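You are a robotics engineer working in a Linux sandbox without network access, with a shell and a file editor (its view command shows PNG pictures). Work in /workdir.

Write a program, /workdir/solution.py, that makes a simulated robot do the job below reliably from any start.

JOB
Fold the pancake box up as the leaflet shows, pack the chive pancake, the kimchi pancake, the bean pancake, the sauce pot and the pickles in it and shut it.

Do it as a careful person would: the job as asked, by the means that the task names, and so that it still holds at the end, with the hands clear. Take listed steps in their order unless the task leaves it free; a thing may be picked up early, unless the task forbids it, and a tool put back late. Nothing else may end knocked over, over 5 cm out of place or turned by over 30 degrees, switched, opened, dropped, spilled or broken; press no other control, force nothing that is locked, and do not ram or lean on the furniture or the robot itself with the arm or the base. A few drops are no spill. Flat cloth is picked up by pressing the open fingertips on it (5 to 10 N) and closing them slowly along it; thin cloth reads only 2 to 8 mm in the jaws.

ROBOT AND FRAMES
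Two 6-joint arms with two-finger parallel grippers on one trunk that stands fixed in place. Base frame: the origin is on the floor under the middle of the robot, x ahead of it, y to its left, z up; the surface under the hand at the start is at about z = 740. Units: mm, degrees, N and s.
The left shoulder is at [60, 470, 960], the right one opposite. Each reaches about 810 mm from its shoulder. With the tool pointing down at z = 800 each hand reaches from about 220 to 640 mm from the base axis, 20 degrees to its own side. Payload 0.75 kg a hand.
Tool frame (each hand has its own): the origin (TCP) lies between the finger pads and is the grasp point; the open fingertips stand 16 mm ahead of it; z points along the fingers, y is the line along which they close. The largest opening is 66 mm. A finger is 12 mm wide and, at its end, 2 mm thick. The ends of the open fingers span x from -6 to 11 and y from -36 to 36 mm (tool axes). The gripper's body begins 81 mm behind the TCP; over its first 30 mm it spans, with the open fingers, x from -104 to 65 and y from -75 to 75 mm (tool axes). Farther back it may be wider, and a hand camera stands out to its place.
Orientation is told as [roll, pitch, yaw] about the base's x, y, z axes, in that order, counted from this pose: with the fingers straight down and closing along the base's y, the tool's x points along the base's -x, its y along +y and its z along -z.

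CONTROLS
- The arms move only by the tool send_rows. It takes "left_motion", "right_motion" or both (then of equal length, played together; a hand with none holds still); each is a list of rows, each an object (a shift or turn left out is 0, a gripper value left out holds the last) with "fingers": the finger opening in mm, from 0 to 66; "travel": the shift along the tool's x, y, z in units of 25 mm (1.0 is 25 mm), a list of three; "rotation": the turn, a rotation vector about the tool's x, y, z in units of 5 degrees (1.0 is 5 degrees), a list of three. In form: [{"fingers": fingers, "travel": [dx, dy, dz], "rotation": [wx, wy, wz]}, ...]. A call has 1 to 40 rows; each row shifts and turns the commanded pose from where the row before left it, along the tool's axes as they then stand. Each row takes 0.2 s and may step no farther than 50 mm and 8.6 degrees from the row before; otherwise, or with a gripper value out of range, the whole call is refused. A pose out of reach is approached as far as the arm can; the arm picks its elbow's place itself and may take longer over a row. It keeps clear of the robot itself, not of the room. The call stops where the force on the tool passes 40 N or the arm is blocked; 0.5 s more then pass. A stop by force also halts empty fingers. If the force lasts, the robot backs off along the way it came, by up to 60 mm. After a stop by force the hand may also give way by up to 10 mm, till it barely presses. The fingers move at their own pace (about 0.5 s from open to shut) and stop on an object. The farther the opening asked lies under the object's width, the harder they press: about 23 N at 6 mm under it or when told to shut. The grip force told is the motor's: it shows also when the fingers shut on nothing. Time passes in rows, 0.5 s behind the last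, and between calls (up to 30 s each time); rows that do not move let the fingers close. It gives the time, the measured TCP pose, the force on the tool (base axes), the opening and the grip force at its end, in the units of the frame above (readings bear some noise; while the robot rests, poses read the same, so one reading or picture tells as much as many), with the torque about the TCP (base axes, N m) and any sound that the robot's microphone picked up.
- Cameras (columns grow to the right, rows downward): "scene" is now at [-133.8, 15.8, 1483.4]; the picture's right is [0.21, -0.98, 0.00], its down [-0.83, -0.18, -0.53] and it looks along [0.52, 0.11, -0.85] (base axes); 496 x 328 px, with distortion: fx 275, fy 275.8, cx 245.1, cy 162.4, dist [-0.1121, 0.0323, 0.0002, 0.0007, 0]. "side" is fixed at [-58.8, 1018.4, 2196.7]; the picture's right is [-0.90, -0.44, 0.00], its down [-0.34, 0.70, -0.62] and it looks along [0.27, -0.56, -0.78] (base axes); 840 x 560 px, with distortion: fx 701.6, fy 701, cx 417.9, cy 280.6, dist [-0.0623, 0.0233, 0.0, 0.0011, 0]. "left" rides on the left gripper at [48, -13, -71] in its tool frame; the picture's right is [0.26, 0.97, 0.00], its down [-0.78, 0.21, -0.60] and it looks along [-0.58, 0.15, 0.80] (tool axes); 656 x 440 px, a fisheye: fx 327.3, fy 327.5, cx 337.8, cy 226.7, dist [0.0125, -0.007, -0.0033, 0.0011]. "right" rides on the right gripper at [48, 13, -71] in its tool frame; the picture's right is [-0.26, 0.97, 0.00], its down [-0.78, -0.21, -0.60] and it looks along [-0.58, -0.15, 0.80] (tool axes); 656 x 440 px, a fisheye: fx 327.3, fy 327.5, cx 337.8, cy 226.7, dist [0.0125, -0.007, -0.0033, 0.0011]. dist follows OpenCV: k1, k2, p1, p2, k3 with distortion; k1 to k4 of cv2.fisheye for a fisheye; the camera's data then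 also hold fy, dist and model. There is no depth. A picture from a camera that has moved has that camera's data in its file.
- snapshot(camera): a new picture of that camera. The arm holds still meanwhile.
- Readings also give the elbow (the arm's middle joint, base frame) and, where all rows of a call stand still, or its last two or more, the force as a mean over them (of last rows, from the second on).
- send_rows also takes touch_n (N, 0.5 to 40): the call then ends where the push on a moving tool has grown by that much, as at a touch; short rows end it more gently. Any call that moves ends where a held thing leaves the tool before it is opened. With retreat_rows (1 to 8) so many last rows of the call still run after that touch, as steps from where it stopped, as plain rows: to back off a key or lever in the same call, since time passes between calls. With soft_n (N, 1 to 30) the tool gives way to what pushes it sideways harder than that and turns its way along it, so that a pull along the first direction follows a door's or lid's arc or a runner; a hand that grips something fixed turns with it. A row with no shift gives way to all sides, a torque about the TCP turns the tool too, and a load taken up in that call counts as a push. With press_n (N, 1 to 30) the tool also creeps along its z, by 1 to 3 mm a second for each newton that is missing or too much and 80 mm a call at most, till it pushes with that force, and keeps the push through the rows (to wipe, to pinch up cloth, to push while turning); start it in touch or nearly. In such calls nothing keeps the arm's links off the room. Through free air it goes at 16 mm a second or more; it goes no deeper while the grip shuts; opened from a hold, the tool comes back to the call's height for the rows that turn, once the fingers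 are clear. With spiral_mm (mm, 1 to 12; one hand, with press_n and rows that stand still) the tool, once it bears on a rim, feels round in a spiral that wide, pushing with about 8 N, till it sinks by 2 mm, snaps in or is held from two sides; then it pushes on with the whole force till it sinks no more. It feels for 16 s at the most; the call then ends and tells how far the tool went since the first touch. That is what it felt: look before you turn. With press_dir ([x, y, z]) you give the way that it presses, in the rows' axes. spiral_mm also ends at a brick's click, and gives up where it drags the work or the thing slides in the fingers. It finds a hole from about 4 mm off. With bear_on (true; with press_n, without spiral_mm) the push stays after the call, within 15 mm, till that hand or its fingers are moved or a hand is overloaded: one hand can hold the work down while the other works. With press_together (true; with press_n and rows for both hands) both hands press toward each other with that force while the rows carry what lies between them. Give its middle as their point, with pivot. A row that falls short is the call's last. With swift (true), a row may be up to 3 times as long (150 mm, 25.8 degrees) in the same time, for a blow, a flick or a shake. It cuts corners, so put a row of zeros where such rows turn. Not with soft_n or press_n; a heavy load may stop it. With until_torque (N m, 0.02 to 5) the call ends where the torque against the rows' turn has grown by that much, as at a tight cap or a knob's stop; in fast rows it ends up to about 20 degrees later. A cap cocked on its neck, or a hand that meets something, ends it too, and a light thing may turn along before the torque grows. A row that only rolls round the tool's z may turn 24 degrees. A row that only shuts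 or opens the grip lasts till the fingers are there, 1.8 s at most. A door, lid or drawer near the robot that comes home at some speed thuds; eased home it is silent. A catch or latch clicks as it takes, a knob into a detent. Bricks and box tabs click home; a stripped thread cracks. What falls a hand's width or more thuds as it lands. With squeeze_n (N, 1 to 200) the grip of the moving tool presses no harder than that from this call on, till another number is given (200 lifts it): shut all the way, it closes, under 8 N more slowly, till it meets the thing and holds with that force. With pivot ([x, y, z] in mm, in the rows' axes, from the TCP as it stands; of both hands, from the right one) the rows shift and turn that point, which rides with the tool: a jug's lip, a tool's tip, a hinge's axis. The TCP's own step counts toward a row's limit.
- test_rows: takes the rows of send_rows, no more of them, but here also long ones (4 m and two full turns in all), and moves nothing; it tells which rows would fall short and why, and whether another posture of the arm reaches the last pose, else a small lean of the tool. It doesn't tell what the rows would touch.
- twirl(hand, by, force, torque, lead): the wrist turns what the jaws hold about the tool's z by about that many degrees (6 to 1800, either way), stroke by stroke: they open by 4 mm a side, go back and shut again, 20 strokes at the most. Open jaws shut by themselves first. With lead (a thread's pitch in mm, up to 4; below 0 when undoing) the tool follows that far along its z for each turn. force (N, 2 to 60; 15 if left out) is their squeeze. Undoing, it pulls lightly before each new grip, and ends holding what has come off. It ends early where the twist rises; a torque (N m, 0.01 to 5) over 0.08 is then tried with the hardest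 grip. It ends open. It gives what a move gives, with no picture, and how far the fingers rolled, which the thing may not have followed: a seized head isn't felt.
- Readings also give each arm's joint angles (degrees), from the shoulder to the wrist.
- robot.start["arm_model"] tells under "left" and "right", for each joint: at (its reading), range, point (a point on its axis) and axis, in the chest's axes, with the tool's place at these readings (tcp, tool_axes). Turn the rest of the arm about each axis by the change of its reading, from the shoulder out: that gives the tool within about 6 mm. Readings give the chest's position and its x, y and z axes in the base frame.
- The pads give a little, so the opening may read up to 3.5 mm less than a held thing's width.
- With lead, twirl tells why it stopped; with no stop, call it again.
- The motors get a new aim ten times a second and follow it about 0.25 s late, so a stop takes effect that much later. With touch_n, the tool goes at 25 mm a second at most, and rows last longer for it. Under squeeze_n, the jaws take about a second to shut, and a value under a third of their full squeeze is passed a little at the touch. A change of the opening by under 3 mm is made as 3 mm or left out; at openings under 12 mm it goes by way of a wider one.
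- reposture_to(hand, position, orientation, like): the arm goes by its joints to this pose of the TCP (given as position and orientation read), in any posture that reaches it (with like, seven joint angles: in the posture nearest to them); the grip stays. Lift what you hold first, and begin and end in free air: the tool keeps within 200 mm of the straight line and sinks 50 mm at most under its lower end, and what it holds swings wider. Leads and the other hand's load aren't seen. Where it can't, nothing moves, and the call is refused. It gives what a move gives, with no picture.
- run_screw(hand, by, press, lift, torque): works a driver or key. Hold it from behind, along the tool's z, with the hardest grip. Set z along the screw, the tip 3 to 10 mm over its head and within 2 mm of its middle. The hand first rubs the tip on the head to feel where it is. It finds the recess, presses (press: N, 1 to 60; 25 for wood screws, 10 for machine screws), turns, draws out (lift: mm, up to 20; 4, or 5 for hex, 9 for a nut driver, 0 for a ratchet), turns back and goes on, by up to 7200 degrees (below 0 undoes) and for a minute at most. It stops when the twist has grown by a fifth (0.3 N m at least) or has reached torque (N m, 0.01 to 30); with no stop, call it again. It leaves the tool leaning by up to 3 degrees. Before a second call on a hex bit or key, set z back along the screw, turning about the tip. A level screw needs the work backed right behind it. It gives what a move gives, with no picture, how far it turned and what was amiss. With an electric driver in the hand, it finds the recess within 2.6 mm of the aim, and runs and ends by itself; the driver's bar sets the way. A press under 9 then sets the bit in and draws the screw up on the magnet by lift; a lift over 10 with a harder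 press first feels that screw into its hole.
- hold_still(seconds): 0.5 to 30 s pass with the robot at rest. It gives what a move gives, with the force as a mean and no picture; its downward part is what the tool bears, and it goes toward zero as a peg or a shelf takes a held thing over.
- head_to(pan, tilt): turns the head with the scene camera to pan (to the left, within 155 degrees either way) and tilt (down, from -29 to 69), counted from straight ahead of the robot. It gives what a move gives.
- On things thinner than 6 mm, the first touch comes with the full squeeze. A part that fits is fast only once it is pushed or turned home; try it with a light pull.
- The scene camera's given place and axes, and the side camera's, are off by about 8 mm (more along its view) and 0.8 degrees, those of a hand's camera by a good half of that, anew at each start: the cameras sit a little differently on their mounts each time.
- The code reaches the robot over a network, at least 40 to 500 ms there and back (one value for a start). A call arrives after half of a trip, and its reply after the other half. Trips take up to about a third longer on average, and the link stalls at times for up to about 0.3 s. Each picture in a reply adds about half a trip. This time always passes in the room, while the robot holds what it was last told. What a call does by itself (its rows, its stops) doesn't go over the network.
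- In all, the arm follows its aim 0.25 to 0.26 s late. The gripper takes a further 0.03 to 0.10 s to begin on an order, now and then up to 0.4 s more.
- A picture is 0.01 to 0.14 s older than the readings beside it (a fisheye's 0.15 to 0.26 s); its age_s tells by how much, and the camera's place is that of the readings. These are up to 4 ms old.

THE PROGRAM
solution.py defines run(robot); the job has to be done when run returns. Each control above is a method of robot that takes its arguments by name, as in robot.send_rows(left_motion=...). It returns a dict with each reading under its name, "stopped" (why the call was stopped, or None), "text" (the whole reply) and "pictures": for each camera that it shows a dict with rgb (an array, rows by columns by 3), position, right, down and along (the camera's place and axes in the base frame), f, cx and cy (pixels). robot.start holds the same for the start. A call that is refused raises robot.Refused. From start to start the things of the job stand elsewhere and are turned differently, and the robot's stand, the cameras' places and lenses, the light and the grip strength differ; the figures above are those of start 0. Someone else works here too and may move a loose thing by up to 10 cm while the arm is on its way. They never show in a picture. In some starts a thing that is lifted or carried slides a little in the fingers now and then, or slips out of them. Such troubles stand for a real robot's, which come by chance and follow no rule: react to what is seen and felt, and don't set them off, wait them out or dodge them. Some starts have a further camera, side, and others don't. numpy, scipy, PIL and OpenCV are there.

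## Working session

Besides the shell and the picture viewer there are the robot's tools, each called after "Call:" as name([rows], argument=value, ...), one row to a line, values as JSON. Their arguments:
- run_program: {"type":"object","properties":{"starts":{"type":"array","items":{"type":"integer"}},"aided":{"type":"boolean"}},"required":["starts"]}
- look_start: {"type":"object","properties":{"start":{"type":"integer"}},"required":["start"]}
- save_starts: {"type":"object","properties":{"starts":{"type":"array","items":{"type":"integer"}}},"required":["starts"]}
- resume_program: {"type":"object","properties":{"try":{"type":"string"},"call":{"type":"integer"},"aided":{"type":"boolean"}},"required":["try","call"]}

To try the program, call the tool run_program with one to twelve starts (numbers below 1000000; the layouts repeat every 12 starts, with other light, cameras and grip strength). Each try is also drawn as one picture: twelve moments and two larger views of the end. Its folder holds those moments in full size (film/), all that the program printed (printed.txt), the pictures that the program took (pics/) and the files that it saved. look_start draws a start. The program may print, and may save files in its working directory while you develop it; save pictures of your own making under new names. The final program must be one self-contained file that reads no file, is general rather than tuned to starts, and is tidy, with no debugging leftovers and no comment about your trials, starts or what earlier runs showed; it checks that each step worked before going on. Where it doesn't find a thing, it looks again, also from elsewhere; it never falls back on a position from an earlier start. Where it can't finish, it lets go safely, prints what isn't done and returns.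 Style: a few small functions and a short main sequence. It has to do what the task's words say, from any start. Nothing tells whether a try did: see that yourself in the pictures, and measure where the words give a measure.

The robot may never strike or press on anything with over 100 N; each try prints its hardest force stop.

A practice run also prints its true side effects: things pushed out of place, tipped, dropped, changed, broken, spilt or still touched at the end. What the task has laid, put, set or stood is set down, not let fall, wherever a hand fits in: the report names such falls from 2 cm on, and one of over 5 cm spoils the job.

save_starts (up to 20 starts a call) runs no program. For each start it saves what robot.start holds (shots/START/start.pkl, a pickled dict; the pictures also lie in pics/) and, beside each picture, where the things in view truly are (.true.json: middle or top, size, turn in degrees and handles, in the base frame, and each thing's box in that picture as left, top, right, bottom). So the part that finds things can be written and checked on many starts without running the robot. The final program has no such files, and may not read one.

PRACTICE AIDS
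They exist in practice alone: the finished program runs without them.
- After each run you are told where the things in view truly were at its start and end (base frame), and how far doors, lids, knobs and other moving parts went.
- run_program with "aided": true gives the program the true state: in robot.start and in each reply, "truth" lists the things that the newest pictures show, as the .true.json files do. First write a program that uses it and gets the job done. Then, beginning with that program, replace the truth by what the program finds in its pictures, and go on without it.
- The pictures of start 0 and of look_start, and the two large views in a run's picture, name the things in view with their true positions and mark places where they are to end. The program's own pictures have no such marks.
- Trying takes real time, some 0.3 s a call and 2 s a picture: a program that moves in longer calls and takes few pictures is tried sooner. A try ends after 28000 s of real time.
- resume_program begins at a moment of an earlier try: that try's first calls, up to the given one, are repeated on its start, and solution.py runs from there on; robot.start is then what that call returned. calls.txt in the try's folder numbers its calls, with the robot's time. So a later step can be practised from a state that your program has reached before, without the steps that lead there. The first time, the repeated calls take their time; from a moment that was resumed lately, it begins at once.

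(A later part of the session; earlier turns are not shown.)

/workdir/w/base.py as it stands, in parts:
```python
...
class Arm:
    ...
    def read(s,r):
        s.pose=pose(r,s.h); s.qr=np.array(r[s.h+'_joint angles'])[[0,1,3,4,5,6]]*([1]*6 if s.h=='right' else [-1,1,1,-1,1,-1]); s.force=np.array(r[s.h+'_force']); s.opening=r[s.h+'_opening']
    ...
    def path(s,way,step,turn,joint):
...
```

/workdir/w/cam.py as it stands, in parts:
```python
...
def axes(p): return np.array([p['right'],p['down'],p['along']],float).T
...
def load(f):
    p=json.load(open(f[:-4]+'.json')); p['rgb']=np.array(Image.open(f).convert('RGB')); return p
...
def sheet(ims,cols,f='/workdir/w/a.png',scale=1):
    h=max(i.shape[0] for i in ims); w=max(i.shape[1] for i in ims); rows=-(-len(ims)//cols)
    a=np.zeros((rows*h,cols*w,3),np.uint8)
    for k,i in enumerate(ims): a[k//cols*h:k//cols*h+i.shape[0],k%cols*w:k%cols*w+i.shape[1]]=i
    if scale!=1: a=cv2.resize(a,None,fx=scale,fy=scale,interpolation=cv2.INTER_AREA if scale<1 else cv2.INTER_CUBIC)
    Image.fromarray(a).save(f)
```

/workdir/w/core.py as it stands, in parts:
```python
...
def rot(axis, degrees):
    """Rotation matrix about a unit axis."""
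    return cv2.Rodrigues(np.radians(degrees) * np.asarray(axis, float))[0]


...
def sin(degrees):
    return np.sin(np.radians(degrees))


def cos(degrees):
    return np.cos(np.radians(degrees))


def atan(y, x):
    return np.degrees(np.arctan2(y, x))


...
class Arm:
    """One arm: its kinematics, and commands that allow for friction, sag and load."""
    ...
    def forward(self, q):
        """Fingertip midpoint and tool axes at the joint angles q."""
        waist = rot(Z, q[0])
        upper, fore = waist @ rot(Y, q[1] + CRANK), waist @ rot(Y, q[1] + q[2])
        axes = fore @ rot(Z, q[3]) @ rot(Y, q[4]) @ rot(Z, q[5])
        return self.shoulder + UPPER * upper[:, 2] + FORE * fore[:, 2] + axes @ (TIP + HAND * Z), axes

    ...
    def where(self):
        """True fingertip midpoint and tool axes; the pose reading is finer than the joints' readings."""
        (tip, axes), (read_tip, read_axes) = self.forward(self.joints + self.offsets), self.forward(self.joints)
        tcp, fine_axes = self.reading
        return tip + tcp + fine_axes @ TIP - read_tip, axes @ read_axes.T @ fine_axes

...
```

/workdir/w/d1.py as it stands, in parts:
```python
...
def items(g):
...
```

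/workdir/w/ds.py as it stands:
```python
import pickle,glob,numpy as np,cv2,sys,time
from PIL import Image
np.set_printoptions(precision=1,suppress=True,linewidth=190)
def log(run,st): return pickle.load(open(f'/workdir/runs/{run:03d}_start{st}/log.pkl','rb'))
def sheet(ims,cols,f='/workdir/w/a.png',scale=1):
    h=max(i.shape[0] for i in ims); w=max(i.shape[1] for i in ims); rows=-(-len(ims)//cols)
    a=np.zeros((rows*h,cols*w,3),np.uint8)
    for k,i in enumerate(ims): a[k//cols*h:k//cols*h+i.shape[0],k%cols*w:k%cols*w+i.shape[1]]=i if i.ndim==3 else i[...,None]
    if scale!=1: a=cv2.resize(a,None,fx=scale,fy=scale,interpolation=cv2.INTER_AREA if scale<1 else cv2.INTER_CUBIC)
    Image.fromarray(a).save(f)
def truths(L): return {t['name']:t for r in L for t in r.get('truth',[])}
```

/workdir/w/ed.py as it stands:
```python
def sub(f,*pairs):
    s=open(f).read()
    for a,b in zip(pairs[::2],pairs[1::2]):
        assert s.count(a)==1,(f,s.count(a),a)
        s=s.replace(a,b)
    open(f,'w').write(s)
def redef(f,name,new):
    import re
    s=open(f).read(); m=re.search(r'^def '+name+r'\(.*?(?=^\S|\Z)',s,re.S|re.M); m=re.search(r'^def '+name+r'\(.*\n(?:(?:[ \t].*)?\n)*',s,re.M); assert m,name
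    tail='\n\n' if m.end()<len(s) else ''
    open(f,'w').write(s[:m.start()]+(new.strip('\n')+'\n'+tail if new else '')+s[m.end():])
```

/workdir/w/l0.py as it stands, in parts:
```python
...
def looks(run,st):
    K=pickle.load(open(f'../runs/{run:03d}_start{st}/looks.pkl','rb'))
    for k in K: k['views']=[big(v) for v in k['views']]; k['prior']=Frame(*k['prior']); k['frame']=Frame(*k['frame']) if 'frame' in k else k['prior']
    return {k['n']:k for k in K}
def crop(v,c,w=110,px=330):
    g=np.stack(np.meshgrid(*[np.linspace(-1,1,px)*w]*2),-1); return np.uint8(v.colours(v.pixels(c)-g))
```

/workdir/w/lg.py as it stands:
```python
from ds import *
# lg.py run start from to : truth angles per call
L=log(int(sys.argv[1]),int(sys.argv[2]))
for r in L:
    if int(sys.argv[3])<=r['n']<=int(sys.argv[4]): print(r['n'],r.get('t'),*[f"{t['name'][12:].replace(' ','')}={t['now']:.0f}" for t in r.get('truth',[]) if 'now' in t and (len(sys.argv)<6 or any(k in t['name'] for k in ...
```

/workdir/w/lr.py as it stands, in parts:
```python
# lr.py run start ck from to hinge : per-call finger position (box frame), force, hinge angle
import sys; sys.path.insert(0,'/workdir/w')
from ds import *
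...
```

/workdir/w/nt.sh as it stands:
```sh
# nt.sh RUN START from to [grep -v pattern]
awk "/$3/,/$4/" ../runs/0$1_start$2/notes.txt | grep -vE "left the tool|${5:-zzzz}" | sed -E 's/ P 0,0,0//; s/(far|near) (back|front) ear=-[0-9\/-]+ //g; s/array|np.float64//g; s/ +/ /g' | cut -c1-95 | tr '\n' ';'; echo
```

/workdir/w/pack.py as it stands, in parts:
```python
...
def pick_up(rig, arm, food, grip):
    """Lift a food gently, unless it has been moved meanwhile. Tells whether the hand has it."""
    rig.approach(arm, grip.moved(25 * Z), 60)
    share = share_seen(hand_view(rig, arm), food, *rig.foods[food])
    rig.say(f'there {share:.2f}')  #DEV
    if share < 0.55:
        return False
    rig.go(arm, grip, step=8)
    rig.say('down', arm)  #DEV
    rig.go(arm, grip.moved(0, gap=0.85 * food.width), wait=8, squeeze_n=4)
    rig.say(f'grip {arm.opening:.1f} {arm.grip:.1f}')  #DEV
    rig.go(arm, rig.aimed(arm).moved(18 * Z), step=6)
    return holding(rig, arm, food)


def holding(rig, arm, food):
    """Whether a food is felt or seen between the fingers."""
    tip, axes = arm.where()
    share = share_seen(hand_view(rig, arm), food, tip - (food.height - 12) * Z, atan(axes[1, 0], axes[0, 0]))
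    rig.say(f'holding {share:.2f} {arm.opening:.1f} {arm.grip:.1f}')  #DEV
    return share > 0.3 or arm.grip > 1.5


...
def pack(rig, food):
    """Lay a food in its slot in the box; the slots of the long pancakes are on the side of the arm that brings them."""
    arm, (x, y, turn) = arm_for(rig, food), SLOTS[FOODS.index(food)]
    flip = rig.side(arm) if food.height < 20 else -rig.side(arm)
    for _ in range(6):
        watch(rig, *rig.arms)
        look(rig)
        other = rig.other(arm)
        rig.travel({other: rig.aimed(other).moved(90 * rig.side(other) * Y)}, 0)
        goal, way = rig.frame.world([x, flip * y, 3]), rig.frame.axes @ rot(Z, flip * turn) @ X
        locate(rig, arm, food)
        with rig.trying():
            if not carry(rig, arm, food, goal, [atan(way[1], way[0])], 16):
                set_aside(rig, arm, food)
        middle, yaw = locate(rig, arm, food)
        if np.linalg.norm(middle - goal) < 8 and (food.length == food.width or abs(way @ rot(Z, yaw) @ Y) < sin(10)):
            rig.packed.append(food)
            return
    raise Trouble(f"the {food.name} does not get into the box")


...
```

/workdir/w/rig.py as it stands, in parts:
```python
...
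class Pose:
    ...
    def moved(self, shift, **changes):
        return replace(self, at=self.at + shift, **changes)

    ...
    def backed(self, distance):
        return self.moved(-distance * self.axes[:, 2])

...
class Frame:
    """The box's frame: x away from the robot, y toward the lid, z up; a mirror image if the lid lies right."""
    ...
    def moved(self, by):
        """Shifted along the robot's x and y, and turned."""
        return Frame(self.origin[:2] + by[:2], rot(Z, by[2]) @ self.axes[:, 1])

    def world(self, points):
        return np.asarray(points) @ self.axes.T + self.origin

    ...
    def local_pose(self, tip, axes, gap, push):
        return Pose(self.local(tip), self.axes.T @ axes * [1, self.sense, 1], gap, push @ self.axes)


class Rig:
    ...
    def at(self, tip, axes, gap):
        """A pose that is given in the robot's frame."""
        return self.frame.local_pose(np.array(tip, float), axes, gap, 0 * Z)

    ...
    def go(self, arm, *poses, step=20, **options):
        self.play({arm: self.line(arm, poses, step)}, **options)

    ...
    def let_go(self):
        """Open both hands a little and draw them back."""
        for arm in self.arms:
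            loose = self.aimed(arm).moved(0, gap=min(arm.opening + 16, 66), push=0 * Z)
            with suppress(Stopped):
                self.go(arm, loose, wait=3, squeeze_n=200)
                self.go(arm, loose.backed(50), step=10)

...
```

Call:
run_program(starts=[134,120,138,141], aided=true)

```text
start 134: the program ran to its end; ended at 352 s after 222 calls; force stops 0; side effects: jeon kimchi broken; picture: runs/054_start134/film.png
truly, at the start (base frame, mm): pancake box middle [401.0, 91.0, 741.0], turned 151.0 degrees; chive pancake middle [344.0, 363.0, 748.0], turned 100.0 degrees; pancake box inside top [400.0, 89.0, 743.0], turned 151.0 degrees; kimchi pancake middle [463.0, 398.0, 748.0], turned 125.0 degrees; bean pancake middle [577.0, 325.0, 748.0], turned 36.0 degrees; sauce pot middle [457.0, -281.0, 752.0], turned -26.0 degrees; pickles middle [509.0, -423.0, 752.0], turned -104.0 degrees; pancake box front wall middle [460.0, 196.0, 741.0], turned to -0.0 degrees (shut 90.0, open 0.0); pancake box wall top middle [473.0, 220.0, 741.0], turned to -0.0 degrees (shut 90.0, open 0.0); pancake box inner wall middle [487.0, 244.0, 741.0], turned to 0.0 degrees (shut 90.0, open 0.0); pancake box right front ear middle [351.0, 259.0, 741.0], turned to -0.0 degrees (shut 90.0, open 0.0); pancake box right side middle [291.0, 152.0, 741.0], turned to 0.0 degrees (shut 90.0, open 0.0); pancake box left front ear middle [570.0, 136.0, 741.0], turned to -0.0 degrees (shut 90.0, open 0.0); pancake box lid middle [286.0, -116.0, 741.0], turned to 0.0 degrees (shut 90.0, open 0.0); pancake box back wall middle [342.0, -15.0, 741.0], turned to -0.0 degrees (shut 90.0, open 0.0); pancake box right lid wing middle [183.0, -62.0, 741.0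], turned to 0.0 degrees (shut 90.0, open 0.0)
truly, at the end (base frame, mm): pancake box middle [401.0, 91.0, 741.0], turned 151.0 degrees; chive pancake middle [342.0, 361.0, 748.0], turned 100.0 degrees; pancake box inside top [400.0, 89.0, 743.0], turned 151.0 degrees; kimchi pancake middle [465.0, 396.0, 748.0], turned 125.0 degrees; bean pancake middle [576.0, 322.0, 748.0], turned 43.0 degrees; sauce pot middle [457.0, -281.0, 752.0], turned -26.0 degrees; pickles middle [509.0, -423.0, 752.0], turned -104.0 degrees; pancake box inner wall middle [487.0, 244.0, 741.0], turned to 0.0 degrees (shut 90.0, open 0.0); pancake box wall top middle [473.0, 220.0, 741.0], turned to -0.0 degrees (shut 90.0, open 0.0); pancake box front wall middle [460.0, 196.0, 741.0], turned to -0.0 degrees (shut 90.0, open 0.0); pancake box left front ear middle [570.0, 136.0, 741.0], turned to -0.0 degrees (shut 90.0, open 0.0); pancake box left lid wing middle [386.0, -175.0, 741.0], turned to 0.0 degrees (shut 90.0, open 0.0); pancake box lid flap middle [232.0, -213.0, 741.0], turned to 0.0 degrees (shut 90.0, open 0.0); pancake box lid middle [286.0, -116.0, 741.0], turned to 0.0 degrees (shut 90.0, open 0.0); pancake box right front ear middle [351.0, 259.0, 741.0], turned to -0.0 degrees (shut 90.0, open 0.0); pancake box left back ear middle [452.0, -75.0, 741.0], turned to 0.0 degrees (shut 90.0, open 0.0)
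truly, parts that move: pancake box front wall turns from 90 (shut) to 0 (open) degrees: -0 at the start, -0 to -0 on the way, -0 at the end; pancake box wall top turns from 90 (shut) to 0 (open) degrees: -0 at the start, -0 to -0 on the way, -0 at the end; pancake box inner wall turns from 90 (shut) to 0 (open) degrees: 0 at the start, 0 to 0 on the way, 0 at the end; pancake box right front ear turns from 90 (shut) to 0 (open) degrees: -0 at the start, -0 to -0 on the way, -0 at the end; pancake box right side turns from 90 (shut) to 0 (open) degrees: 0 at the start, 0 to 0 on the way, 0 at the end; pancake box left front ear turns from 90 (shut) to 0 (open) degrees: -0 at the start, -0 to -0 on the way, -0 at the end; pancake box lid turns from 90 (shut) to 0 (open) degrees: 0 at the start, 0 to 0 on the way, 0 at the end; pancake box back wall turns from 90 (shut) to 0 (open) degrees: -0 at the start, -0 to -0 on the way, -0 at the end
chive Z 43.9/2.8^14 43.2/3.4 43.4/3.3 44.2/2.5 43.9/2.5^15 44.2/2.5 43.2/2.9 43.9/2.6 43.2/3.2^14 43.9/3.2 43.9/2.3 43.7/2.8 41.0/4.0^14 43.4/3.1
kimch P2 41.8/4.8*^17 41.5/5.0** 41.5/5.5** 42.0/4.5** 42.7/2.3*^12 43.2/2.0* 42.7/1.4 42.5/1.4* 42.7/1.5^10 41.8/2.5* 42.2/1.8* 42.7/1.4 43.0/1.8*^13 41.8/1.8*
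bean  P2 49.2/1.7**^0 48.5/1.1* 49.0/2.1* 46.8/2.1* 48.7/1.9*^0 49.7/0.0 46.8/1.5 49.0/0.0 49.0/0.0^0 48.5/1.0* 47.5/1.8* 48.7/1.0 48.2/1.3*^13 48.5/1.0

start 120: the program ran to its end; ended at 330 s after 227 calls; force stops 0; side effects: jeon kimchi broken; picture: runs/054_start120/film.png
truly, at the start (base frame, mm): pancake box middle [394.0, 90.0, 741.0], turned 166.0 degrees; chive pancake middle [299.0, 345.0, 748.0], turned -34.0 degrees; pancake box inside top [394.0, 88.0, 743.0], turned 166.0 degrees; kimchi pancake middle [505.0, 438.0, 748.0], turned 110.0 degrees; bean pancake middle [570.0, 309.0, 748.0], turned 143.0 degrees; sauce pot middle [379.0, -353.0, 752.0], turned -25.0 degrees; pickles middle [524.0, -291.0, 752.0], turned -49.0 degrees; pancake box lid middle [337.0, -140.0, 741.0], turned to 0.0 degrees (shut 90.0, open 0.0); pancake box back wall middle [365.0, -28.0, 741.0], turned to -0.0 degrees (shut 90.0, open 0.0); pancake box right lid wing middle [224.0, -115.0, 741.0], turned to 0.0 degrees (shut 90.0, open 0.0); pancake box left lid wing middle [448.0, -171.0, 741.0], turned to 0.0 degrees (shut 90.0, open 0.0); pancake box right back ear middle [243.0, 4.0, 741.0], turned to 0.0 degrees (shut 90.0, open 0.0); pancake box lid flap middle [310.0, -247.0, 741.0], turned to 0.0 degrees (shut 90.0, open 0.0); pancake box left back ear middle [487.0, -58.0, 741.0], turned to 0.0 degrees (shut 90.0, open 0.0); pancake box front wall middle [424.0, 207.0, 741.0], turned to -0.0 degrees (shut 90.0, open 0.0); pancake box right front ear middle [302.0, 239.0, 741.0], turned to -0.0 degrees (shut 90.0, open 0.0)
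truly, at the end (base frame, mm): pancake box middle [394.0, 90.0, 741.0], turned 166.0 degrees; chive pancake middle [298.0, 344.0, 748.0], turned -35.0 degrees; pancake box inside top [394.0, 88.0, 743.0], turned 166.0 degrees; kimchi pancake middle [479.0, 424.0, 746.0], turned 112.0 degrees; bean pancake middle [579.0, 305.0, 748.0], turned 135.0 degrees; sauce pot middle [379.0, -353.0, 752.0], turned -25.0 degrees; pickles middle [524.0, -291.0, 752.0], turned -49.0 degrees; pancake box left front ear middle [546.0, 178.0, 741.0], turned to -0.0 degrees (shut 90.0, open 0.0); pancake box inner wall middle [437.0, 259.0, 741.0], turned to 0.0 degrees (shut 90.0, open 0.0); pancake box wall top middle [430.0, 233.0, 741.0], turned to -0.0 degrees (shut 90.0, open 0.0); pancake box front wall middle [424.0, 207.0, 741.0], turned to -0.0 degrees (shut 90.0, open 0.0); pancake box lid flap middle [310.0, -247.0, 741.0], turned to 0.0 degrees (shut 90.0, open 0.0); pancake box lid middle [337.0, -140.0, 741.0], turned to 0.0 degrees (shut 90.0, open 0.0); pancake box left lid wing middle [448.0, -171.0, 741.0], turned to 0.0 degrees (shut 90.0, open 0.0); pancake box left side middle [516.0, 59.0, 741.0], turned to 0.0 degrees (shut 90.0, open 0.0); pancake box right lid wing middle [224.0, -115.0, 741.0], turned to 0.0 degrees (shut 90.0, open 0.0)
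truly, parts that move: pancake box lid turns from 90 (shut) to 0 (open) degrees: 0 at the start, 0 to 0 on the way, 0 at the end; pancake box back wall turns from 90 (shut) to 0 (open) degrees: -0 at the start, -0 to -0 on the way, -0 at the end; pancake box right lid wing turns from 90 (shut) to 0 (open) degrees: 0 at the start, 0 to 0 on the way, 0 at the end; pancake box left lid wing turns from 90 (shut) to 0 (open) degrees: 0 at the start, 0 to 0 on the way, 0 at the end; pancake box right back ear turns from 90 (shut) to 0 (open) degrees: 0 at the start, 0 to 0 on the way, 0 at the end; pancake box lid flap turns from 90 (shut) to 0 (open) degrees: 0 at the start, 0 to 0 on the way, 0 at the end; pancake box left back ear turns from 90 (shut) to 0 (open) degrees: 0 at the start, 0 to 0 on the way, 0 at the end; pancake box front wall turns from 90 (shut) to 0 (open) degrees: -0 at the start, -0 to -0 on the way, -0 at the end
chive Z 42.3/4.0^16 42.7/3.2 43.0/2.9 42.3/4.0 40.9/4.0^14 40.9/5.2 40.9/4.4 41.3/4.6 43.4/2.9^14 41.3/4.6 43.4/3.1 41.3/4.2 39.9/2.7^15 42.0/3.4
kimch P2 40.9/4.6**^19 42.3/0.7** 43.0/1.4* 42.7/1.1 43.4/1.3*^0 42.7/0.0 42.7/0.0 42.7/0.0 42.7/0.0^0 42.7/0.0 42.7/0.1 42.7/0.1 42.7/0.1^-1 43.0/0.0
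bean  P2 49.0/1.6**^24 49.3/0.4* 48.6/1.8* 49.3/1.0* 46.9/2.2*^16 49.0/0.4* 48.6/1.5 47.9/1.7* 48.6/1.5^14 50.0/1.1* 48.6/1.3 48.6/1.1* 48.6/1.9*^15 49.3/1.4*

start 138: the program ran to its end; ended at 260 s after 160 calls; force stops 0; side effects: jeon chive broken; picture: runs/054_start138/film.png
truly, at the start (base frame, mm): pancake box middle [439.0, -37.0, 741.0], turned -179.0 degrees; chive pancake middle [373.0, 353.0, 748.0], turned 89.0 degrees; pancake box inside top [439.0, -39.0, 743.0], turned -179.0 degrees; kimchi pancake middle [587.0, 312.0, 748.0], turned -93.0 degrees; bean pancake middle [402.0, 227.0, 748.0], turned 66.0 degrees; sauce pot middle [362.0, -502.0, 752.0], turned -61.0 degrees; pickles middle [431.0, -602.0, 752.0], turned -143.0 degrees; pancake box right lid wing middle [326.0, -278.0, 741.0], turned to 0.0 degrees (shut 90.0, open 0.0); pancake box right back ear middle [315.0, -159.0, 741.0], turned to 0.0 degrees (shut 90.0, open 0.0); pancake box back wall middle [440.0, -158.0, 741.0], turned to -0.0 degrees (shut 90.0, open 0.0); pancake box lid middle [442.0, -273.0, 741.0], turned to 0.0 degrees (shut 90.0, open 0.0); pancake box right side middle [313.0, -39.0, 741.0], turned to 0.0 degrees (shut 90.0, open 0.0); pancake box lid flap middle [444.0, -384.0, 741.0], turned to 0.0 degrees (shut 90.0, open 0.0); pancake box right front ear middle [311.0, 83.0, 741.0], turned to -0.0 degrees (shut 90.0, open 0.0); pancake box left lid wing middle [558.0, -275.0, 741.0], turned to 0.0 degrees (shut 90.0, open 0.0); pancake box left back ear middle [566.0, -156.0, 741.0], turned to 0.0 degrees (shut 90.0, open 0.0)
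truly, at the end (base frame, mm): pancake box middle [439.0, -37.0, 741.0], turned -179.0 degrees; chive pancake middle [366.0, 351.0, 746.0], turned 89.0 degrees; pancake box inside top [439.0, -39.0, 743.0], turned -179.0 degrees; kimchi pancake middle [534.0, 375.0, 748.0], turned -92.0 degrees; bean pancake middle [400.0, 230.0, 748.0], turned 59.0 degrees; sauce pot middle [362.0, -502.0, 752.0], turned -61.0 degrees; pickles middle [431.0, -602.0, 752.0], turned -143.0 degrees; pancake box inner wall middle [436.0, 138.0, 741.0], turned to 0.0 degrees (shut 90.0, open 0.0); pancake box wall top middle [437.0, 111.0, 741.0], turned to -0.0 degrees (shut 90.0, open 0.0); pancake box front wall middle [437.0, 84.0, 741.0], turned to -0.0 degrees (shut 90.0, open 0.0); pancake box right front ear middle [311.0, 83.0, 741.0], turned to -0.0 degrees (shut 90.0, open 0.0); pancake box right lid wing middle [326.0, -278.0, 741.0], turned to 0.0 degrees (shut 90.0, open 0.0); pancake box lid middle [442.0, -273.0, 741.0], turned to 0.0 degrees (shut 90.0, open 0.0); pancake box right back ear middle [315.0, -159.0, 741.0], turned to 0.0 degrees (shut 90.0, open 0.0); pancake box left front ear middle [563.0, 87.0, 741.0], turned to -0.0 degrees (shut 90.0, open 0.0); pancake box back wall middle [440.0, -158.0, 741.0], turned to -0.0 degrees (shut 90.0, open 0.0)
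truly, parts that move: pancake box right lid wing turns from 90 (shut) to 0 (open) degrees: 0 at the start, 0 to 0 on the way, 0 at the end; pancake box right back ear turns from 90 (shut) to 0 (open) degrees: 0 at the start, 0 to 0 on the way, 0 at the end; pancake box back wall turns from 90 (shut) to 0 (open) degrees: -0 at the start, -0 to -0 on the way, -0 at the end; pancake box lid turns from 90 (shut) to 0 (open) degrees: 0 at the start, 0 to 0 on the way, 0 at the end; pancake box right side turns from 90 (shut) to 0 (open) degrees: 0 at the start, 0 to 0 on the way, 0 at the end; pancake box lid flap turns from 90 (shut) to 0 (open) degrees: 0 at the start, 0 to 0 on the way, 0 at the end; pancake box right front ear turns from 90 (shut) to 0 (open) degrees: -0 at the start, -0 to -0 on the way, -0 at the end; pancake box left lid wing turns from 90 (shut) to 0 (open) degrees: 0 at the start, 0 to 0 on the way, 0 at the end
chive P2 42.5/4.6**^18 42.5/1.6** 43.2/0.3* 42.8/1.2 42.1/1.7*^14 42.5/1.8* 42.8/1.5* 42.1/2.1* 42.5/0.0*^0 42.8/0.8 42.5/0.9 42.8/0.5 42.8/0.6^-2 42.5/1.1
bean  Z 48.2/3.3^13 48.2/3.1 48.6/3.0 47.9/4.0 46.4/4.9^13 48.2/2.8 50.8/1.6 46.1/5.6 43.9/5.0^14 46.1/5.5 45.7/6.0 47.5/3.8 47.5/3.6^14 48.2/2.8

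start 141: the program ran to its end; ended at 363 s after 212 calls; force stops 0; side effects: jeon chive broken; jeon kimchi broken; picture: runs/054_start141/film.png
truly, at the start (base frame, mm): pancake box middle [436.0, -33.0, 741.0], turned -178.0 degrees; chive pancake middle [446.0, 453.0, 748.0], turned 38.0 degrees; pancake box inside top [436.0, -35.0, 743.0], turned -178.0 degrees; kimchi pancake middle [381.0, 316.0, 748.0], turned -70.0 degrees; bean pancake middle [661.0, 312.0, 748.0], turned -113.0 degrees; sauce pot middle [383.0, -463.0, 752.0], turned 18.0 degrees; pickles middle [627.0, -411.0, 752.0], turned -41.0 degrees; pancake box inner wall middle [431.0, 142.0, 741.0], turned to 0.0 degrees (shut 90.0, open 0.0); pancake box wall top middle [432.0, 115.0, 741.0], turned to -0.0 degrees (shut 90.0, open 0.0); pancake box front wall middle [433.0, 88.0, 741.0], turned to -0.0 degrees (shut 90.0, open 0.0); pancake box right front ear middle [307.0, 86.0, 741.0], turned to -0.0 degrees (shut 90.0, open 0.0); pancake box right back ear middle [314.0, -157.0, 741.0], turned to 0.0 degrees (shut 90.0, open 0.0); pancake box right side middle [311.0, -36.0, 741.0], turned to 0.0 degrees (shut 90.0, open 0.0); pancake box back wall middle [440.0, -154.0, 741.0], turned to -0.0 degrees (shut 90.0, open 0.0); pancake box left front ear middle [558.0, 93.0, 741.0], turned to -0.0 degrees (shut 90.0, open 0.0); pancake box right lid wing middle [327.0, -276.0, 741.0], turned to 0.0 degrees (shut 90.0, open 0.0)
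truly, at the end (base frame, mm): pancake box middle [436.0, -33.0, 741.0], turned -178.0 degrees; chive pancake middle [449.0, 453.0, 748.0], turned 38.0 degrees; pancake box inside top [436.0, -35.0, 743.0], turned -178.0 degrees; kimchi pancake middle [382.0, 314.0, 748.0], turned -70.0 degrees; bean pancake middle [660.0, 313.0, 748.0], turned -115.0 degrees; sauce pot middle [383.0, -463.0, 752.0], turned 18.0 degrees; pickles middle [627.0, -411.0, 752.0], turned -41.0 degrees; pancake box right lid wing middle [327.0, -276.0, 741.0], turned to 0.0 degrees (shut 90.0, open 0.0); pancake box lid middle [443.0, -269.0, 741.0], turned to 0.0 degrees (shut 90.0, open 0.0); pancake box right back ear middle [314.0, -157.0, 741.0], turned to 0.0 degrees (shut 90.0, open 0.0); pancake box back wall middle [440.0, -154.0, 741.0], turned to -0.0 degrees (shut 90.0, open 0.0); pancake box left front ear middle [558.0, 93.0, 741.0], turned to -0.0 degrees (shut 90.0, open 0.0); pancake box lid flap middle [446.0, -380.0, 741.0], turned to 0.0 degrees (shut 90.0, open 0.0); pancake box left lid wing middle [559.0, -269.0, 741.0], turned to 0.0 degrees (shut 90.0, open 0.0); pancake box right side middle [311.0, -36.0, 741.0], turned to 0.0 degrees (shut 90.0, open 0.0); pancake box inner wall middle [431.0, 142.0, 741.0], turned to 0.0 degrees (shut 90.0, open 0.0)
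truly, parts that move: pancake box inner wall turns from 90 (shut) to 0 (open) degrees: 0 at the start, 0 to 0 on the way, 0 at the end; pancake box wall top turns from 90 (shut) to 0 (open) degrees: -0 at the start, -0 to -0 on the way, -0 at the end; pancake box front wall turns from 90 (shut) to 0 (open) degrees: -0 at the start, -0 to -0 on the way, -0 at the end; pancake box right front ear turns from 90 (shut) to 0 (open) degrees: -0 at the start, -0 to -0 on the way, -0 at the end; pancake box right back ear turns from 90 (shut) to 0 (open) degrees: 0 at the start, 0 to 0 on the way, 0 at the end; pancake box right side turns from 90 (shut) to 0 (open) degrees: 0 at the start, 0 to 0 on the way, 0 at the end; pancake box back wall turns from 90 (shut) to 0 (open) degrees: -0 at the start, -0 to -0 on the way, -0 at the end; pancake box left front ear turns from 90 (shut) to 0 (open) degrees: -0 at the start, -0 to -0 on the way, -0 at the end
chive P2 41.7/4.8*^17 41.4/4.9** 42.8/1.7** 42.0/1.7* 42.6/1.8*^13 42.8/0.8 42.3/1.1* 42.6/1.5 41.4/2.5*^14 42.8/0.9 42.0/2.1* 42.6/1.9* 41.2/2.8*^14 42.6/1.5
kimch P1 42.8/3.2^14 42.6/1.5* 42.8/0.1* 42.6/1.4* 42.0/1.7*^18 42.6/0.0* 42.0/1.6* 42.0/0.8* 42.0/1.6*^14 42.0/0.6* 41.7/0.7* 41.7/1.6* 41.7/0.3*^14 41.7/1.4*
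bean  Z 46.5/3.8^12 46.8/4.3 46.8/4.0 48.4/2.6 46.5/5.4^8 48.7/2.9 47.3/4.1 48.7/3.1 48.4/3.4^12 48.7/3.0 46.2/4.9 51.0/1.8 47.3/3.6^12 47.9/3.3
```

```bash
cd /workdir/w; export OMP_NUM_THREADS=1; cat > /tmp/e.py <<'E'
import sys; sys.path.insert(0,'/workdir/w')
from ed import *
sub('pack.py','grip.moved(0, gap=0.85 * food.width), wait=8, squeeze_n=4','grip.moved(0, gap=0), wait=10, squeeze_n=4',
'return share > 0.3 or arm.grip > 1.5','return arm.opening > 25 and (share > 0.3 or arm.grip > 1.5)',
'[atan(way[1], way[0])], 16)','[atan(way[1], way[0])], 28)')
sub('rig.py','''self.go(arm, loose, wait=3, squeeze_n=200)
                self.go(arm, loose.backed(50), step=10)''','''self.go(arm, loose, wait=3)
                self.go(arm, loose.backed(50), step=10, squeeze_n=200)''')
E
python3 /tmp/e.py; grep calibrated ../runs/053_start*/notes.txt | cut -c18-130; sh nt.sh 53 142 "== fside" "TROUBLE" | cut -c1-1500; sh nt.sh 53 136 "== pickles" "TROUBLE";  sh nt.sh 53 139 "== pickles" "TROUBLE"; sh nt.sh 53 143 "== pickles" "TROUBLE"; ls ../runs/053_start132/pics | head -8
```

```text
132/notes.txt:30 calibrated [4, 29, 35] [ 0.5  0.   0.1 -0.9  1.1  1.7] [-0.   0.1  0.   2.2  0.6 -1.5]
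132/notes.txt:57 calibrated [6, 19, 38] [ 0.6  0.  -0.  -0.8  1.3  1.6] [ 0.   0.1  0.   2.2  0.6 -1.5]
132/notes.txt:84 calibrated [3, 36, 39] [ 0.5 -0.   0.  -0.9  1.1  1.6] [-0.1  0.1 -0.   2.2  0.7 -1.7]
133/notes.txt:30 calibrated [82, 85, 85] [-0.6 -0.1 -0.2 -0.8 -0.3  2.6] [ 0.2  0.   0.2 -2.5  2.1  1.8]
134/notes.txt:30 calibrated [38, 62, 67] [-0.7 -0.1  0.1  2.   0.1 -0.2] [-0.1  0.  -0.1 -0.3  1.9  0.7]
135/notes.txt:30 calibrated [85, 91, 95] [ 1.2 -0.1 -0.1 -2.8 -0.4  0.8] [-0.7 -0.3  0.3  1.6 -1.1  0.9]
136/notes.txt:30 calibrated [84, 88, 92] [-1.6 -0.  -0.1  2.8 -2.4  1.7] [ 0.  -0.   0.1 -0.6 -0.1  0.2]
137/notes.txt:30 calibrated [90, 106, 115] [ 1.1 -0.1  0.2 -1.4  0.8  0.8] [-0.9 -0.2  0.2  3.1 -1.2 -1.5]
138/notes.txt:30 calibrated [68, 73, 80] [ 1.6 -0.1  0.2 -3.8 -0.3  1.2] [-0.6 -0.5  0.2  2.4 -0.5 -0. ]
139/notes.txt:29 calibrated [91, 109, 109] [ 0.2  0.2 -0.3 -0.3 -0.  -2.5] [ 0.8  0.  -0.1 -1.9 -0.5 -0.9]
140/notes.txt:29 calibrated [85, 108, 109] [ 0.3 -0.  -0.1 -0.6 -0.7  1.5] [ 1.1  0.1 -0.2 -2.2 -2.9  1.3]
141/notes.txt:30 calibrated [103, 103, 107] [-0.1  0.  -0.2 -0.5 -0.2 -0.1] [ 0.8  0.2 -0.1 -3.2  0.2  0.9]
142/notes.txt:29 calibrated [83, 104, 107] [ 0.1 -0.1  0.2 -0.3  0.5 -5.5] [-1.  -0.1 -0.1  1.9  2.2  2.9]
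143/notes.txt:30 calibrated [83, 92, 95] [-1.4 -0.1 -0.   1.7 -2.2 -2. ] [-1.1 -0.1 -0.   1.3  0.8  3.6]
227 == fside t=465 box 0,2,-1,0;229 place 36 1.1 box 0,2,-1,0;233 drag e 1,2,0 P 6,0,-13 F -9,3,14 g0 box -2,3,-1,0;233 drag e -2,3,0 P 6,0,-13 F -11,-7,18 g0 box -2,3,-1,0;237 look[263] far back ear=-22/-37;237 place 3 0.5;244 look[155] far back ear=-23/-37;249 held e 3,2,1 P 1,-1,0 F -9,6,2 g0;254 look[139] far back ear=100/98;254 == bfear t=533;256 place 12 0.5 box -49,-39,-65,29;260 drag e -15,-1,-3 P 6,1,-13 F -27,8,25 g0 box 25,95,-79,0;260 drag e 0,1,0 P 6,2,-13 F -8,-7,15 g0 box 25,95,-79,0;264 look[7] far side=92/25 box 19,93,-79,0; WRONG frame;270 look[6] far side=91/25 box -49,-8,-39,0; WRONG frame;277 look[178] box 0,-2,0,0;277 place 100 78.8 box 0,-2,0,0;283 drag e -7,4,7 P -6,3,-13 F 6,-3,-3 g0 box 37,0,-64,0;283 drag e -5,-4,0 P 1,-6,-13 F -1,5,9 g0 box 37,0,-64,0;287 look[8] far side=92/26 box 40,-5,-63,0; WRONG frame;293 look[8] far side=92/26 box -26,-12,-23,0; WRONG frame;299 look[227] box -2,-2,0,0;299 place 40 63.2 box -2,-2,0,0;304 drag e -54,7,183 P -6,3,-13 F 5,-4,1 g0 box 37,0,-64,0;304 drag e -75,-123,131 P 0,-6,-13 F -3,-2,0 g0 box 37,0,-64,0;308 look[7] far side=92/26 box 41,3,-63,0; WRONG frame;314 look[43] box -30,-29,-14,0; WRONG frame;320 look[225] far front ear=-21/-2;320 place 37 63.3;325 drag e -351,130,341 P -6,3,-13 F 1,-1,-4 g0 box 37,0,-64,0;325 drag e 81,-248,183 P 1,-6,-13 F -8,-2,-2 g0 box 37,0,-64,0;329 look[7] far side=92/26 box 28,4,-64,0; WRONG frame;335 look[4] far side=91/26 box -30,-18,-23,0; WRONG frame;341 look[84] far side=9
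594 == pickles t=1495 box -2,1,-1,0;599 look[210] back=20 lid=13/12;607 at140 e 0,2,-2 F -3,5,3 g0;609 low e 0,4,-8 P 0,0,-3 F -3,5,3 g0;612 look[90] flap=57/59;614 fork e 0,-1,-2 F 1,2,2 g52;616 push e 1,3,2 P 0,6,0 F 8,1,0 g33 box 3,-1,0,0;617 in e 1,1,-2 P 0,5,-2 F 2,-2,3 g37 box 3,-1,0,0;619 press e -2,0,-1 P 0,0,-10 F -5,-6,14 g39 box 3,-6,-1,0;625 look[102] back=86 lid=89/94 flap=90/85;632 press e -1,-1,1 P 0,0,-10 F 1,1,20 g38;638 look[103] back=87 lid=88/94 flap=90/86;645 press e -1,0,1 P 0,0,-10 F -4,-6,18 g38;651 look[94] back=86 lid=90/94 flap=90/86;651 TROUBLE the lid does not stay down;
627 == pickles t=1467 box -4,-2,1,0;632 look[212] back=22 lid=12/12;643 at140 e 2,1,0 F -4,6,3 g0;645 low e 2,2,-5 P 0,0,-3 F -2,4,3 g0;648 look[72] flap=60/58;651 fork e 1,-1,-1 F 0,0,2 g51;653 push e 1,3,2 P 0,6,0 F 7,1,-1 g33;654 in e 1,1,-1 P 0,5,-2 F 2,-2,3 g36;656 press e 1,-2,-1 P 0,0,-10 F -5,-4,15 g39 box 1,-2,1,0;662 look[166] back=88 lid=90/93;668 press e -1,-2,-1 P 0,0,-10 F -5,-6,18 g38;674 look[172] back=88 lid=90/93;674 == shut t=1624;
638 == pickles t=1408 box -4,1,0,0;643 look[213] back=21 lid=18/18;654 at140 e 2,-1,-1 F -3,5,3 g0;656 low e 1,2,-7 P 0,0,-3 F -3,5,4 g0;659 look[82] flap=63/59;662 fork e 1,0,2 F 2,1,3 g51;664 push e 1,4,5 P 0,6,0 F 8,2,-1 g34;665 in e 2,1,1 P 0,5,-2 F 2,-2,2 g37;667 press e 1,-2,-1 P 0,0,-10 F -2,-4,12 g39 box 1,-2,0,0;673 look[140] back=88 lid=94/93;673 == shut t=1523;
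000_left.json
000_left.png
000_right.json
000_right.png
000_scene.json
000_scene.png
000_side.json
000_side.png
```

```bash
cd /workdir/w; export OMP_NUM_THREADS=1; cat l0.py | head -30; python3 lg.py 53 142 240 257 "right side,right back ear,right front ear" | tr '\n' ';'; sed -n 254,257p ../runs/053_start142/calls.txt; ls ../runs/053_start142/pics | wc -l; ls ../runs/053_start142/pics | grep -E "^25[3-6]"; ls ../runs/053_start142/film; python3 -c "
from ds import *
for r in log(53,142):
    if 252<=r['n']<=257 and 't' in r: print(r['n'],r['t'],r['right_position'],r['right_opening'],r['right_force'],r['right_joint angles'],r['left_position'],[(t['centre'],t['yaw'],t['tilt']) for t in r['truth'] if t['name']=='pancake box'])"
```

```text
from ds import *
for f in('core','rig','box','see','eyes'): exec(compile(open(f+'.py').read(),f+'.py','exec'))
def big(v): return View(v[0] if v[0]['rgb'].ndim==3 else {**v[0],'rgb':cv2.imdecode(v[0]['rgb'],1)},*v[1:])
def views(run,st): return {k['n']:{**k,'view':big(k['view'])} for k in pickle.load(open(f'../runs/{run:03d}_start{st}/views.pkl','rb'))}
def looks(run,st):
    K=pickle.load(open(f'../runs/{run:03d}_start{st}/looks.pkl','rb'))
    for k in K: k['views']=[big(v) for v in k['views']]; k['prior']=Frame(*k['prior']); k['frame']=Frame(*k['frame']) if 'frame' in k else k['prior']
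    return {k['n']:k for k in K}
def crop(v,c,w=110,px=330):
    g=np.stack(np.meshgrid(*[np.linspace(-1,1,px)*w]*2),-1); return np.uint8(v.colours(v.pixels(c)-g))
240 500.1 rightside=94 rightfrontear=-40 rightbackear=-37;241 501.1 rightside=94 rightfrontear=-40 rightbackear=-37;242 502.1 rightside=94 rightfrontear=-40 rightbackear=-37;243 504.8 rightside=94 rightfrontear=-40 rightbackear=-37;244 None rightside=94 rightfrontear=-40 rightbackear=-37;245 507.1 rightside=82 rightfrontear=-38 rightbackear=-37;246 511.8 rightside=82 rightbackear=-37 rightfrontear=-38;247 513.3 rightbackear=-37 rightside=82 rightfrontear=-38;248 519.4 rightbackear=172 rightside=83 rightfrontear=-37;249 523.0 rightbackear=170 rightside=83 rightfrontear=-37;250 525.4 rightbackear=98 rightside=82 rightfrontear=-37;251 527.3 rightbackear=98 rightside=91 rightfrontear=-37;252 529.1 rightside=91 rightfrontear=-37 rightbackear=98;253 533.2 rightside=91 rightfrontear=-37 rightbackear=98;254 None rightside=91 rightfrontear=-37 rightbackear=98;255 538.1 rightside=65 rightfrontear=-37 rightbackear=98;256 542.8 rightside=49 rightfrontear=-37 rightbackear=98;257 545.8 rightside=49 rightfrontear=-37 rightbackear=98;254 533.4 s snapshot
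255 538.1 s send_rows
256 542.8 s send_rows
257 545.8 s send_rows
188
00_0s.png
01_41s.png
02_81s.png
03_123s.png
04_174s.png
05_251s.png
06_351s.png
07_486s.png
08_641s.png
09_704s.png
10_751s.png
11_778s.png
252 529.1 [451.1, -42.9, 781.4] 41.4 [6.9, 6.6, 9.7] [49.5, 41.2, 0.0, 91.5, -26.3, 13.0, -27.7] [472.1, 114.0, 866.0] [([387.0, -2.0, 742.0], 1.0, 0)]
253 533.2 [451.0, -42.9, 781.4] 41.4 [8.0, 6.1, 9.9] [49.5, 41.2, 0.0, 91.5, -26.3, 13.0, -27.6] [370.2, 138.2, 923.5] [([387.0, -2.0, 742.0], 1.0, 0)]
255 538.1 [442.0, -41.0, 870.6] 40.0 [0.4, -0.3, -5.6] [50.5, 30.5, 0.0, 90.5, -15.0, 24.9, -38.3] [370.2, 138.3, 923.5] [([383.0, 8.0, 793.0], -3.0, 21)]
256 542.8 [360.2, -133.1, 923.1] 66.0 [-4.5, -4.3, -2.1] [41.5, 23.7, 0.0, 84.9, 16.1, 75.4, 18.0] [356.5, 133.2, 923.4] [([339.0, -42.0, 861.0], -64.0, 29)]
257 545.8 [383.8, -41.1, 867.4] 0.0 [0.9, 0.4, 2.3] [52.2, 30.6, 0.0, 85.3, 2.8, 45.6, 43.6] [405.0, 266.2, 866.6] [([413.0, 83.0, 816.0], -81.0, 10)]
```

```bash
cd /workdir/w; export OMP_NUM_THREADS=1; python3 -c "
from l0 import *
K=looks(53,142); print(list(K)[-22:])
ims=[crop(K[n]['views'][0],K[n]['frame'].world([85,-50,30]),90,450) for n in (244,254)]
K2=looks(53,139); n=[n for n,k in K2.items() if k['step']=='bfear'][-1]; ims.append(crop(K2[n]['views'][0],K2[n]['frame'].world([85,-50,30]),90,450))
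sheet(ims,3)"; python3 lr.py 53 142 bfear 242 255 "right side" front
```

```text
[166, 178, 188, 196, 203, 213, 227, 237, 244, 254, 264, 270, 277, 287, 293, 299, 308, 314, 320, 329, 335, 341]
242 tip [ 81.2 -52.3  35.4] e [1.6 0.7 1.7] F [-0.2 -1.4 -4.1] right side=93.5 tilt 0.0
243 tip [ 81.2 -50.8  23.2] e [ 1.9  1.4 -0.3] F [ 2.6  3.9 12.2] right side=93.5 tilt 0.0
245 tip [102.5 -51.4  33.5] e [-1.7  0.2 -1.1] F [-5.4 -5.6 17.1] right side=82.3 tilt 0.0
246 tip [102.7 -51.3  33.6] e [-1.6  0.3 -1.1] F [-6.1 -4.4 16.8] right side=82.3 tilt 0.0
247 tip [102.7 -51.3  33.6] e [-1.6  0.3 -1.1] F [-4.7 -4.8 16.9] right side=82.3 tilt 0.0
248 tip [102.5 -52.1  33.7] e [-0.9  0.5 -1.2] F [-0.4  0.5 19.1] right side=83.2 tilt 0.0
249 tip [102.6 -52.2  33.6] e [-0.9  0.4 -1.2] F [-1.9 -2.4 18.8] right side=82.9 tilt 0.0
250 tip [102.9 -52.2  33.6] e [-0.7  0.4 -1.1] F [-1.7 -0.3 16.5] right side=82.5 tilt 0.0
251 tip [ 98.9 -51.5  33.9] e [ 9.2 -2.9  9.5] F [8.2 6.6 9.9] right side=90.8 tilt 0.0
252 tip [ 98.8 -51.6  33.9] e [ 9.1 -3.   9.5] F [7.  6.5 9.7] right side=90.8 tilt 0.0
253 tip [ 98.7 -51.6  33.9] e [ 9.  -3.   9.5] F [8.1 6.  9.9] right side=90.8 tilt 0.0
255 tip [ 94.2 -51.7 121.8] e [-2.7  0.6  2.7] F [ 0.4 -0.3 -5.6] right side=64.6 tilt 21.0
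```

View /workdir/w/a.png

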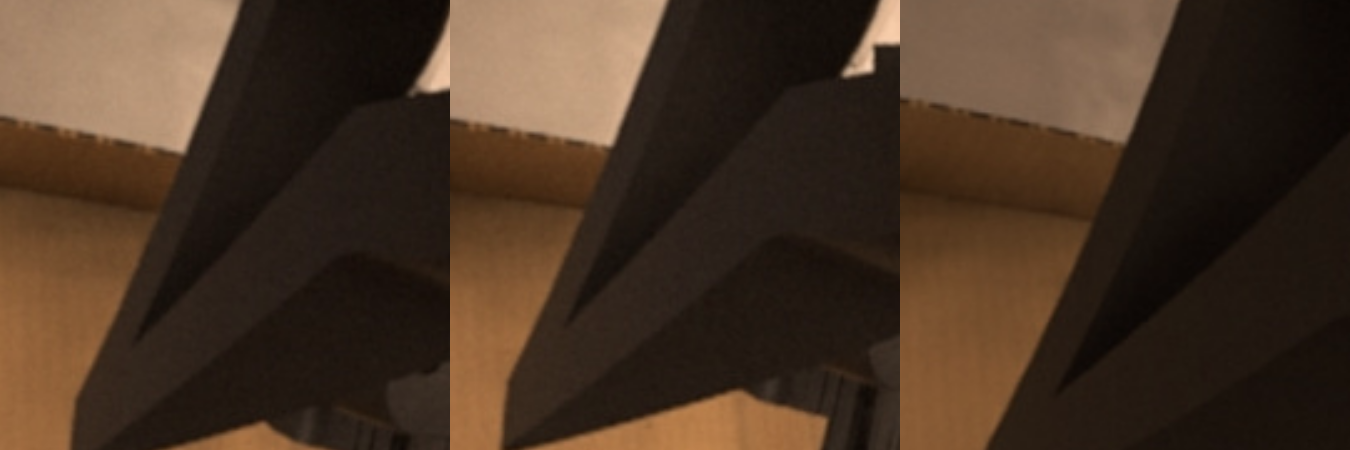

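```bash
cd /workdir/w; export OMP_NUM_THREADS=1; cat > lu.py <<'E'
# helpers: states(run,st) yields per call dict with true-frame tips
from ds import *
import os
for f in('core','rig','box'): exec(compile(open(f+'.py').read(),f+'.py','exec'))
def states(run,st):
    d=f'/workdir/runs/{run:03d}_start{st}'; L=log(run,st); C=pickle.load(open(sorted(glob.glob(d+'/ck_*.pkl'))[0],'rb'))[1]
    arms=[Arm(n,L[0]) for n in('left','right')]; stand=C['stand']; sense=C['frame']['sense']; ang={}
    for a,v in zip(arms,C['arms']): a.offsets=v['offsets']
    for r in L:
        if 'left_position' not in r: continue
        for t in r['truth']:
            if t['name']=='pancake box': TF=Frame(stand[0]+rot(Z,stand[2])@(np.array(t['centre'])-stand[1])*[1,1,0],rot(Z,t['yaw']+stand[2])@Y); tilt=t['tilt']
            if 'now' in t:
                n=t['name'][12:].replace('lid ','').replace(' wall','').replace('wall ','')
                for a,b in(('far','right' if sense>0 else 'left'),('near','left' if sense>0 else 'right')): n=n.replace(b,a)
                ang[n]=t['now']
        o=dict(n=r['n'],step=r['step'],ang=dict(ang),frame=TF,tilt=tilt,t=r['t'],stop=r['stopped'])
        for i,a in enumerate(arms):
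            a.read(r); p=TF.local_pose(*a.where(),a.opening,a.force); p.e=(a.where()[0]-a.forward(r['aim'][i])[0])@TF.axes
            o['back' if i==int(sense<0) else 'front']=p
        yield o
def starts(run): return sorted(int(d.split('start')[1]) for d in glob.glob(f'/workdir/runs/{run:03d}_start*') if glob.glob(d+'/ck_*.pkl'))
E
python3 - <<'E'
from lu import *
for s in starts(53):
    S=list(states(53,s)); o=[]
    for step in('bfear','bnear','ffear','fnear'):
        end='far' if step[1]=='f' else 'near'; sg=1 if end=='far' else -1; h='front' if step[0]=='b' else 'back'
        P=[(i,x) for i,x in enumerate(S) if x['step']==step and x[h].gap>60 and x[h].at[2]<30]
        if not P: continue
        def depth(x):
            p=x[h]; tip=max((p.at+k*p.gap/2*p.axes[:,1] for k in(1,-1)),key=lambda t:sg*t[0]); a=x['ang'][end+' side']
            return (sg*tip[0]-101.5)*sin(a)-(tip[2]-1.5)*cos(a)+1.5
        i,j=P[0][0],P[-1][0]
        o.append(f"{S[i-1]['ang'][end+' side']:.0f}>{S[i]['ang'][end+' side']:.0f}>{S[j+1]['ang'][end+' side']:.0f} d{depth(S[i]):.1f},{max(depth(x) for _,x in P):.1f} e{np.linalg.norm(S[j+1][h].e):.0f}")
    print(s,*o,sep=' | ')
E
```

```text
133 | 93>85>83 d-2.0,-1.9 e3 | 88>78>78 d-3.8,-3.7 e6 | 83>83>80 d-5.0,-5.0 e5 | 78>75>79 d-3.5,-3.5 e10
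134 | 93>86>82 d-1.6,-1.6 e2 | 91>82>81 d-3.3,-3.3 e2 | 82>83>81 d-2.9,-2.8 e4 | 81>75>80 d-3.2,-1.7 e5
135 | 93>84>82 d-2.8,-2.8 e3 | 90>80>80 d-2.4,-2.3 e4 | 82>82>80 d-5.0,-5.0 e3 | 80>78>79 d-2.3,-2.3 e5
136 | 94>87>83 d-1.5,-1.4 e3 | 91>80>80 d-4.0,-4.0 e5 | 83>83>79 d-6.9,-6.8 e3 | 80>73>81 d-2.0,-1.7 e7
137 | 94>84>83 d-2.9,-2.7 e2 | 92>82>82 d-3.6,-3.4 e4 | 83>83>80 d-3.1,-3.0 e3 | 82>79>79 d-4.8,-4.4 e5
138 | 93>87>82 d-0.7,-0.7 e2 | 89>80>79 d-3.6,-3.5 e4 | 82>82>80 d-4.7,-4.4 e3 | 79>78>78 d-3.4,-3.3 e4
139 | 93>83>83 d-3.2,-3.2 e2 | 88>79>79 d-3.0,-2.7 e5 | 83>82>80 d-1.1,-1.1 e3 | 79>79>80 d-4.6,-4.3 e4
140 | 93>83>82 d-2.8,-2.7 e2 | 91>81>81 d-1.6,-1.4 e7 | 82>82>78 d-7.2,-7.1 e1 | 81>78>79 d-3.0,-2.6 e4
141 | 94>83>82 d-4.1,-3.7 e5 | 90>79>79 d-0.8,-0.8 e6 | 82>83>81 d-4.7,-4.6 e2 | 79>79>80 d-3.3,-3.3 e6
142 | 94>82>91 d-1.8,-1.3 e14
143 | 93>84>82 d-2.4,-2.4 e3 | 92>82>82 d-2.4,-2.3 e4 | 83>83>79 d-6.2,-6.1 e4 | 82>78>81 d-2.4,-2.4 e5
```

```bash
cd /workdir/w; export OMP_NUM_THREADS=1; python3 -c "
from ds import *
F=sorted(glob.glob('../runs/053_start132/pics/*.png')); print([f.split('/')[-1][:-4] for f in F[:24]])
sheet([np.array(Image.open(f).convert('RGB')) for f in F[5:21]],4,scale=.5)"
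```

```text
['000_left', '000_right', '000_scene', '000_side', '007_scene', '010_left', '011_right', '013_left', '014_right', '017_left', '018_right', '020_left', '021_right', '024_left', '025_right', '027_left', '028_right', '031_left', '032_right', '035_left', '036_right', '040_scene', '043_left', '044_right']
```

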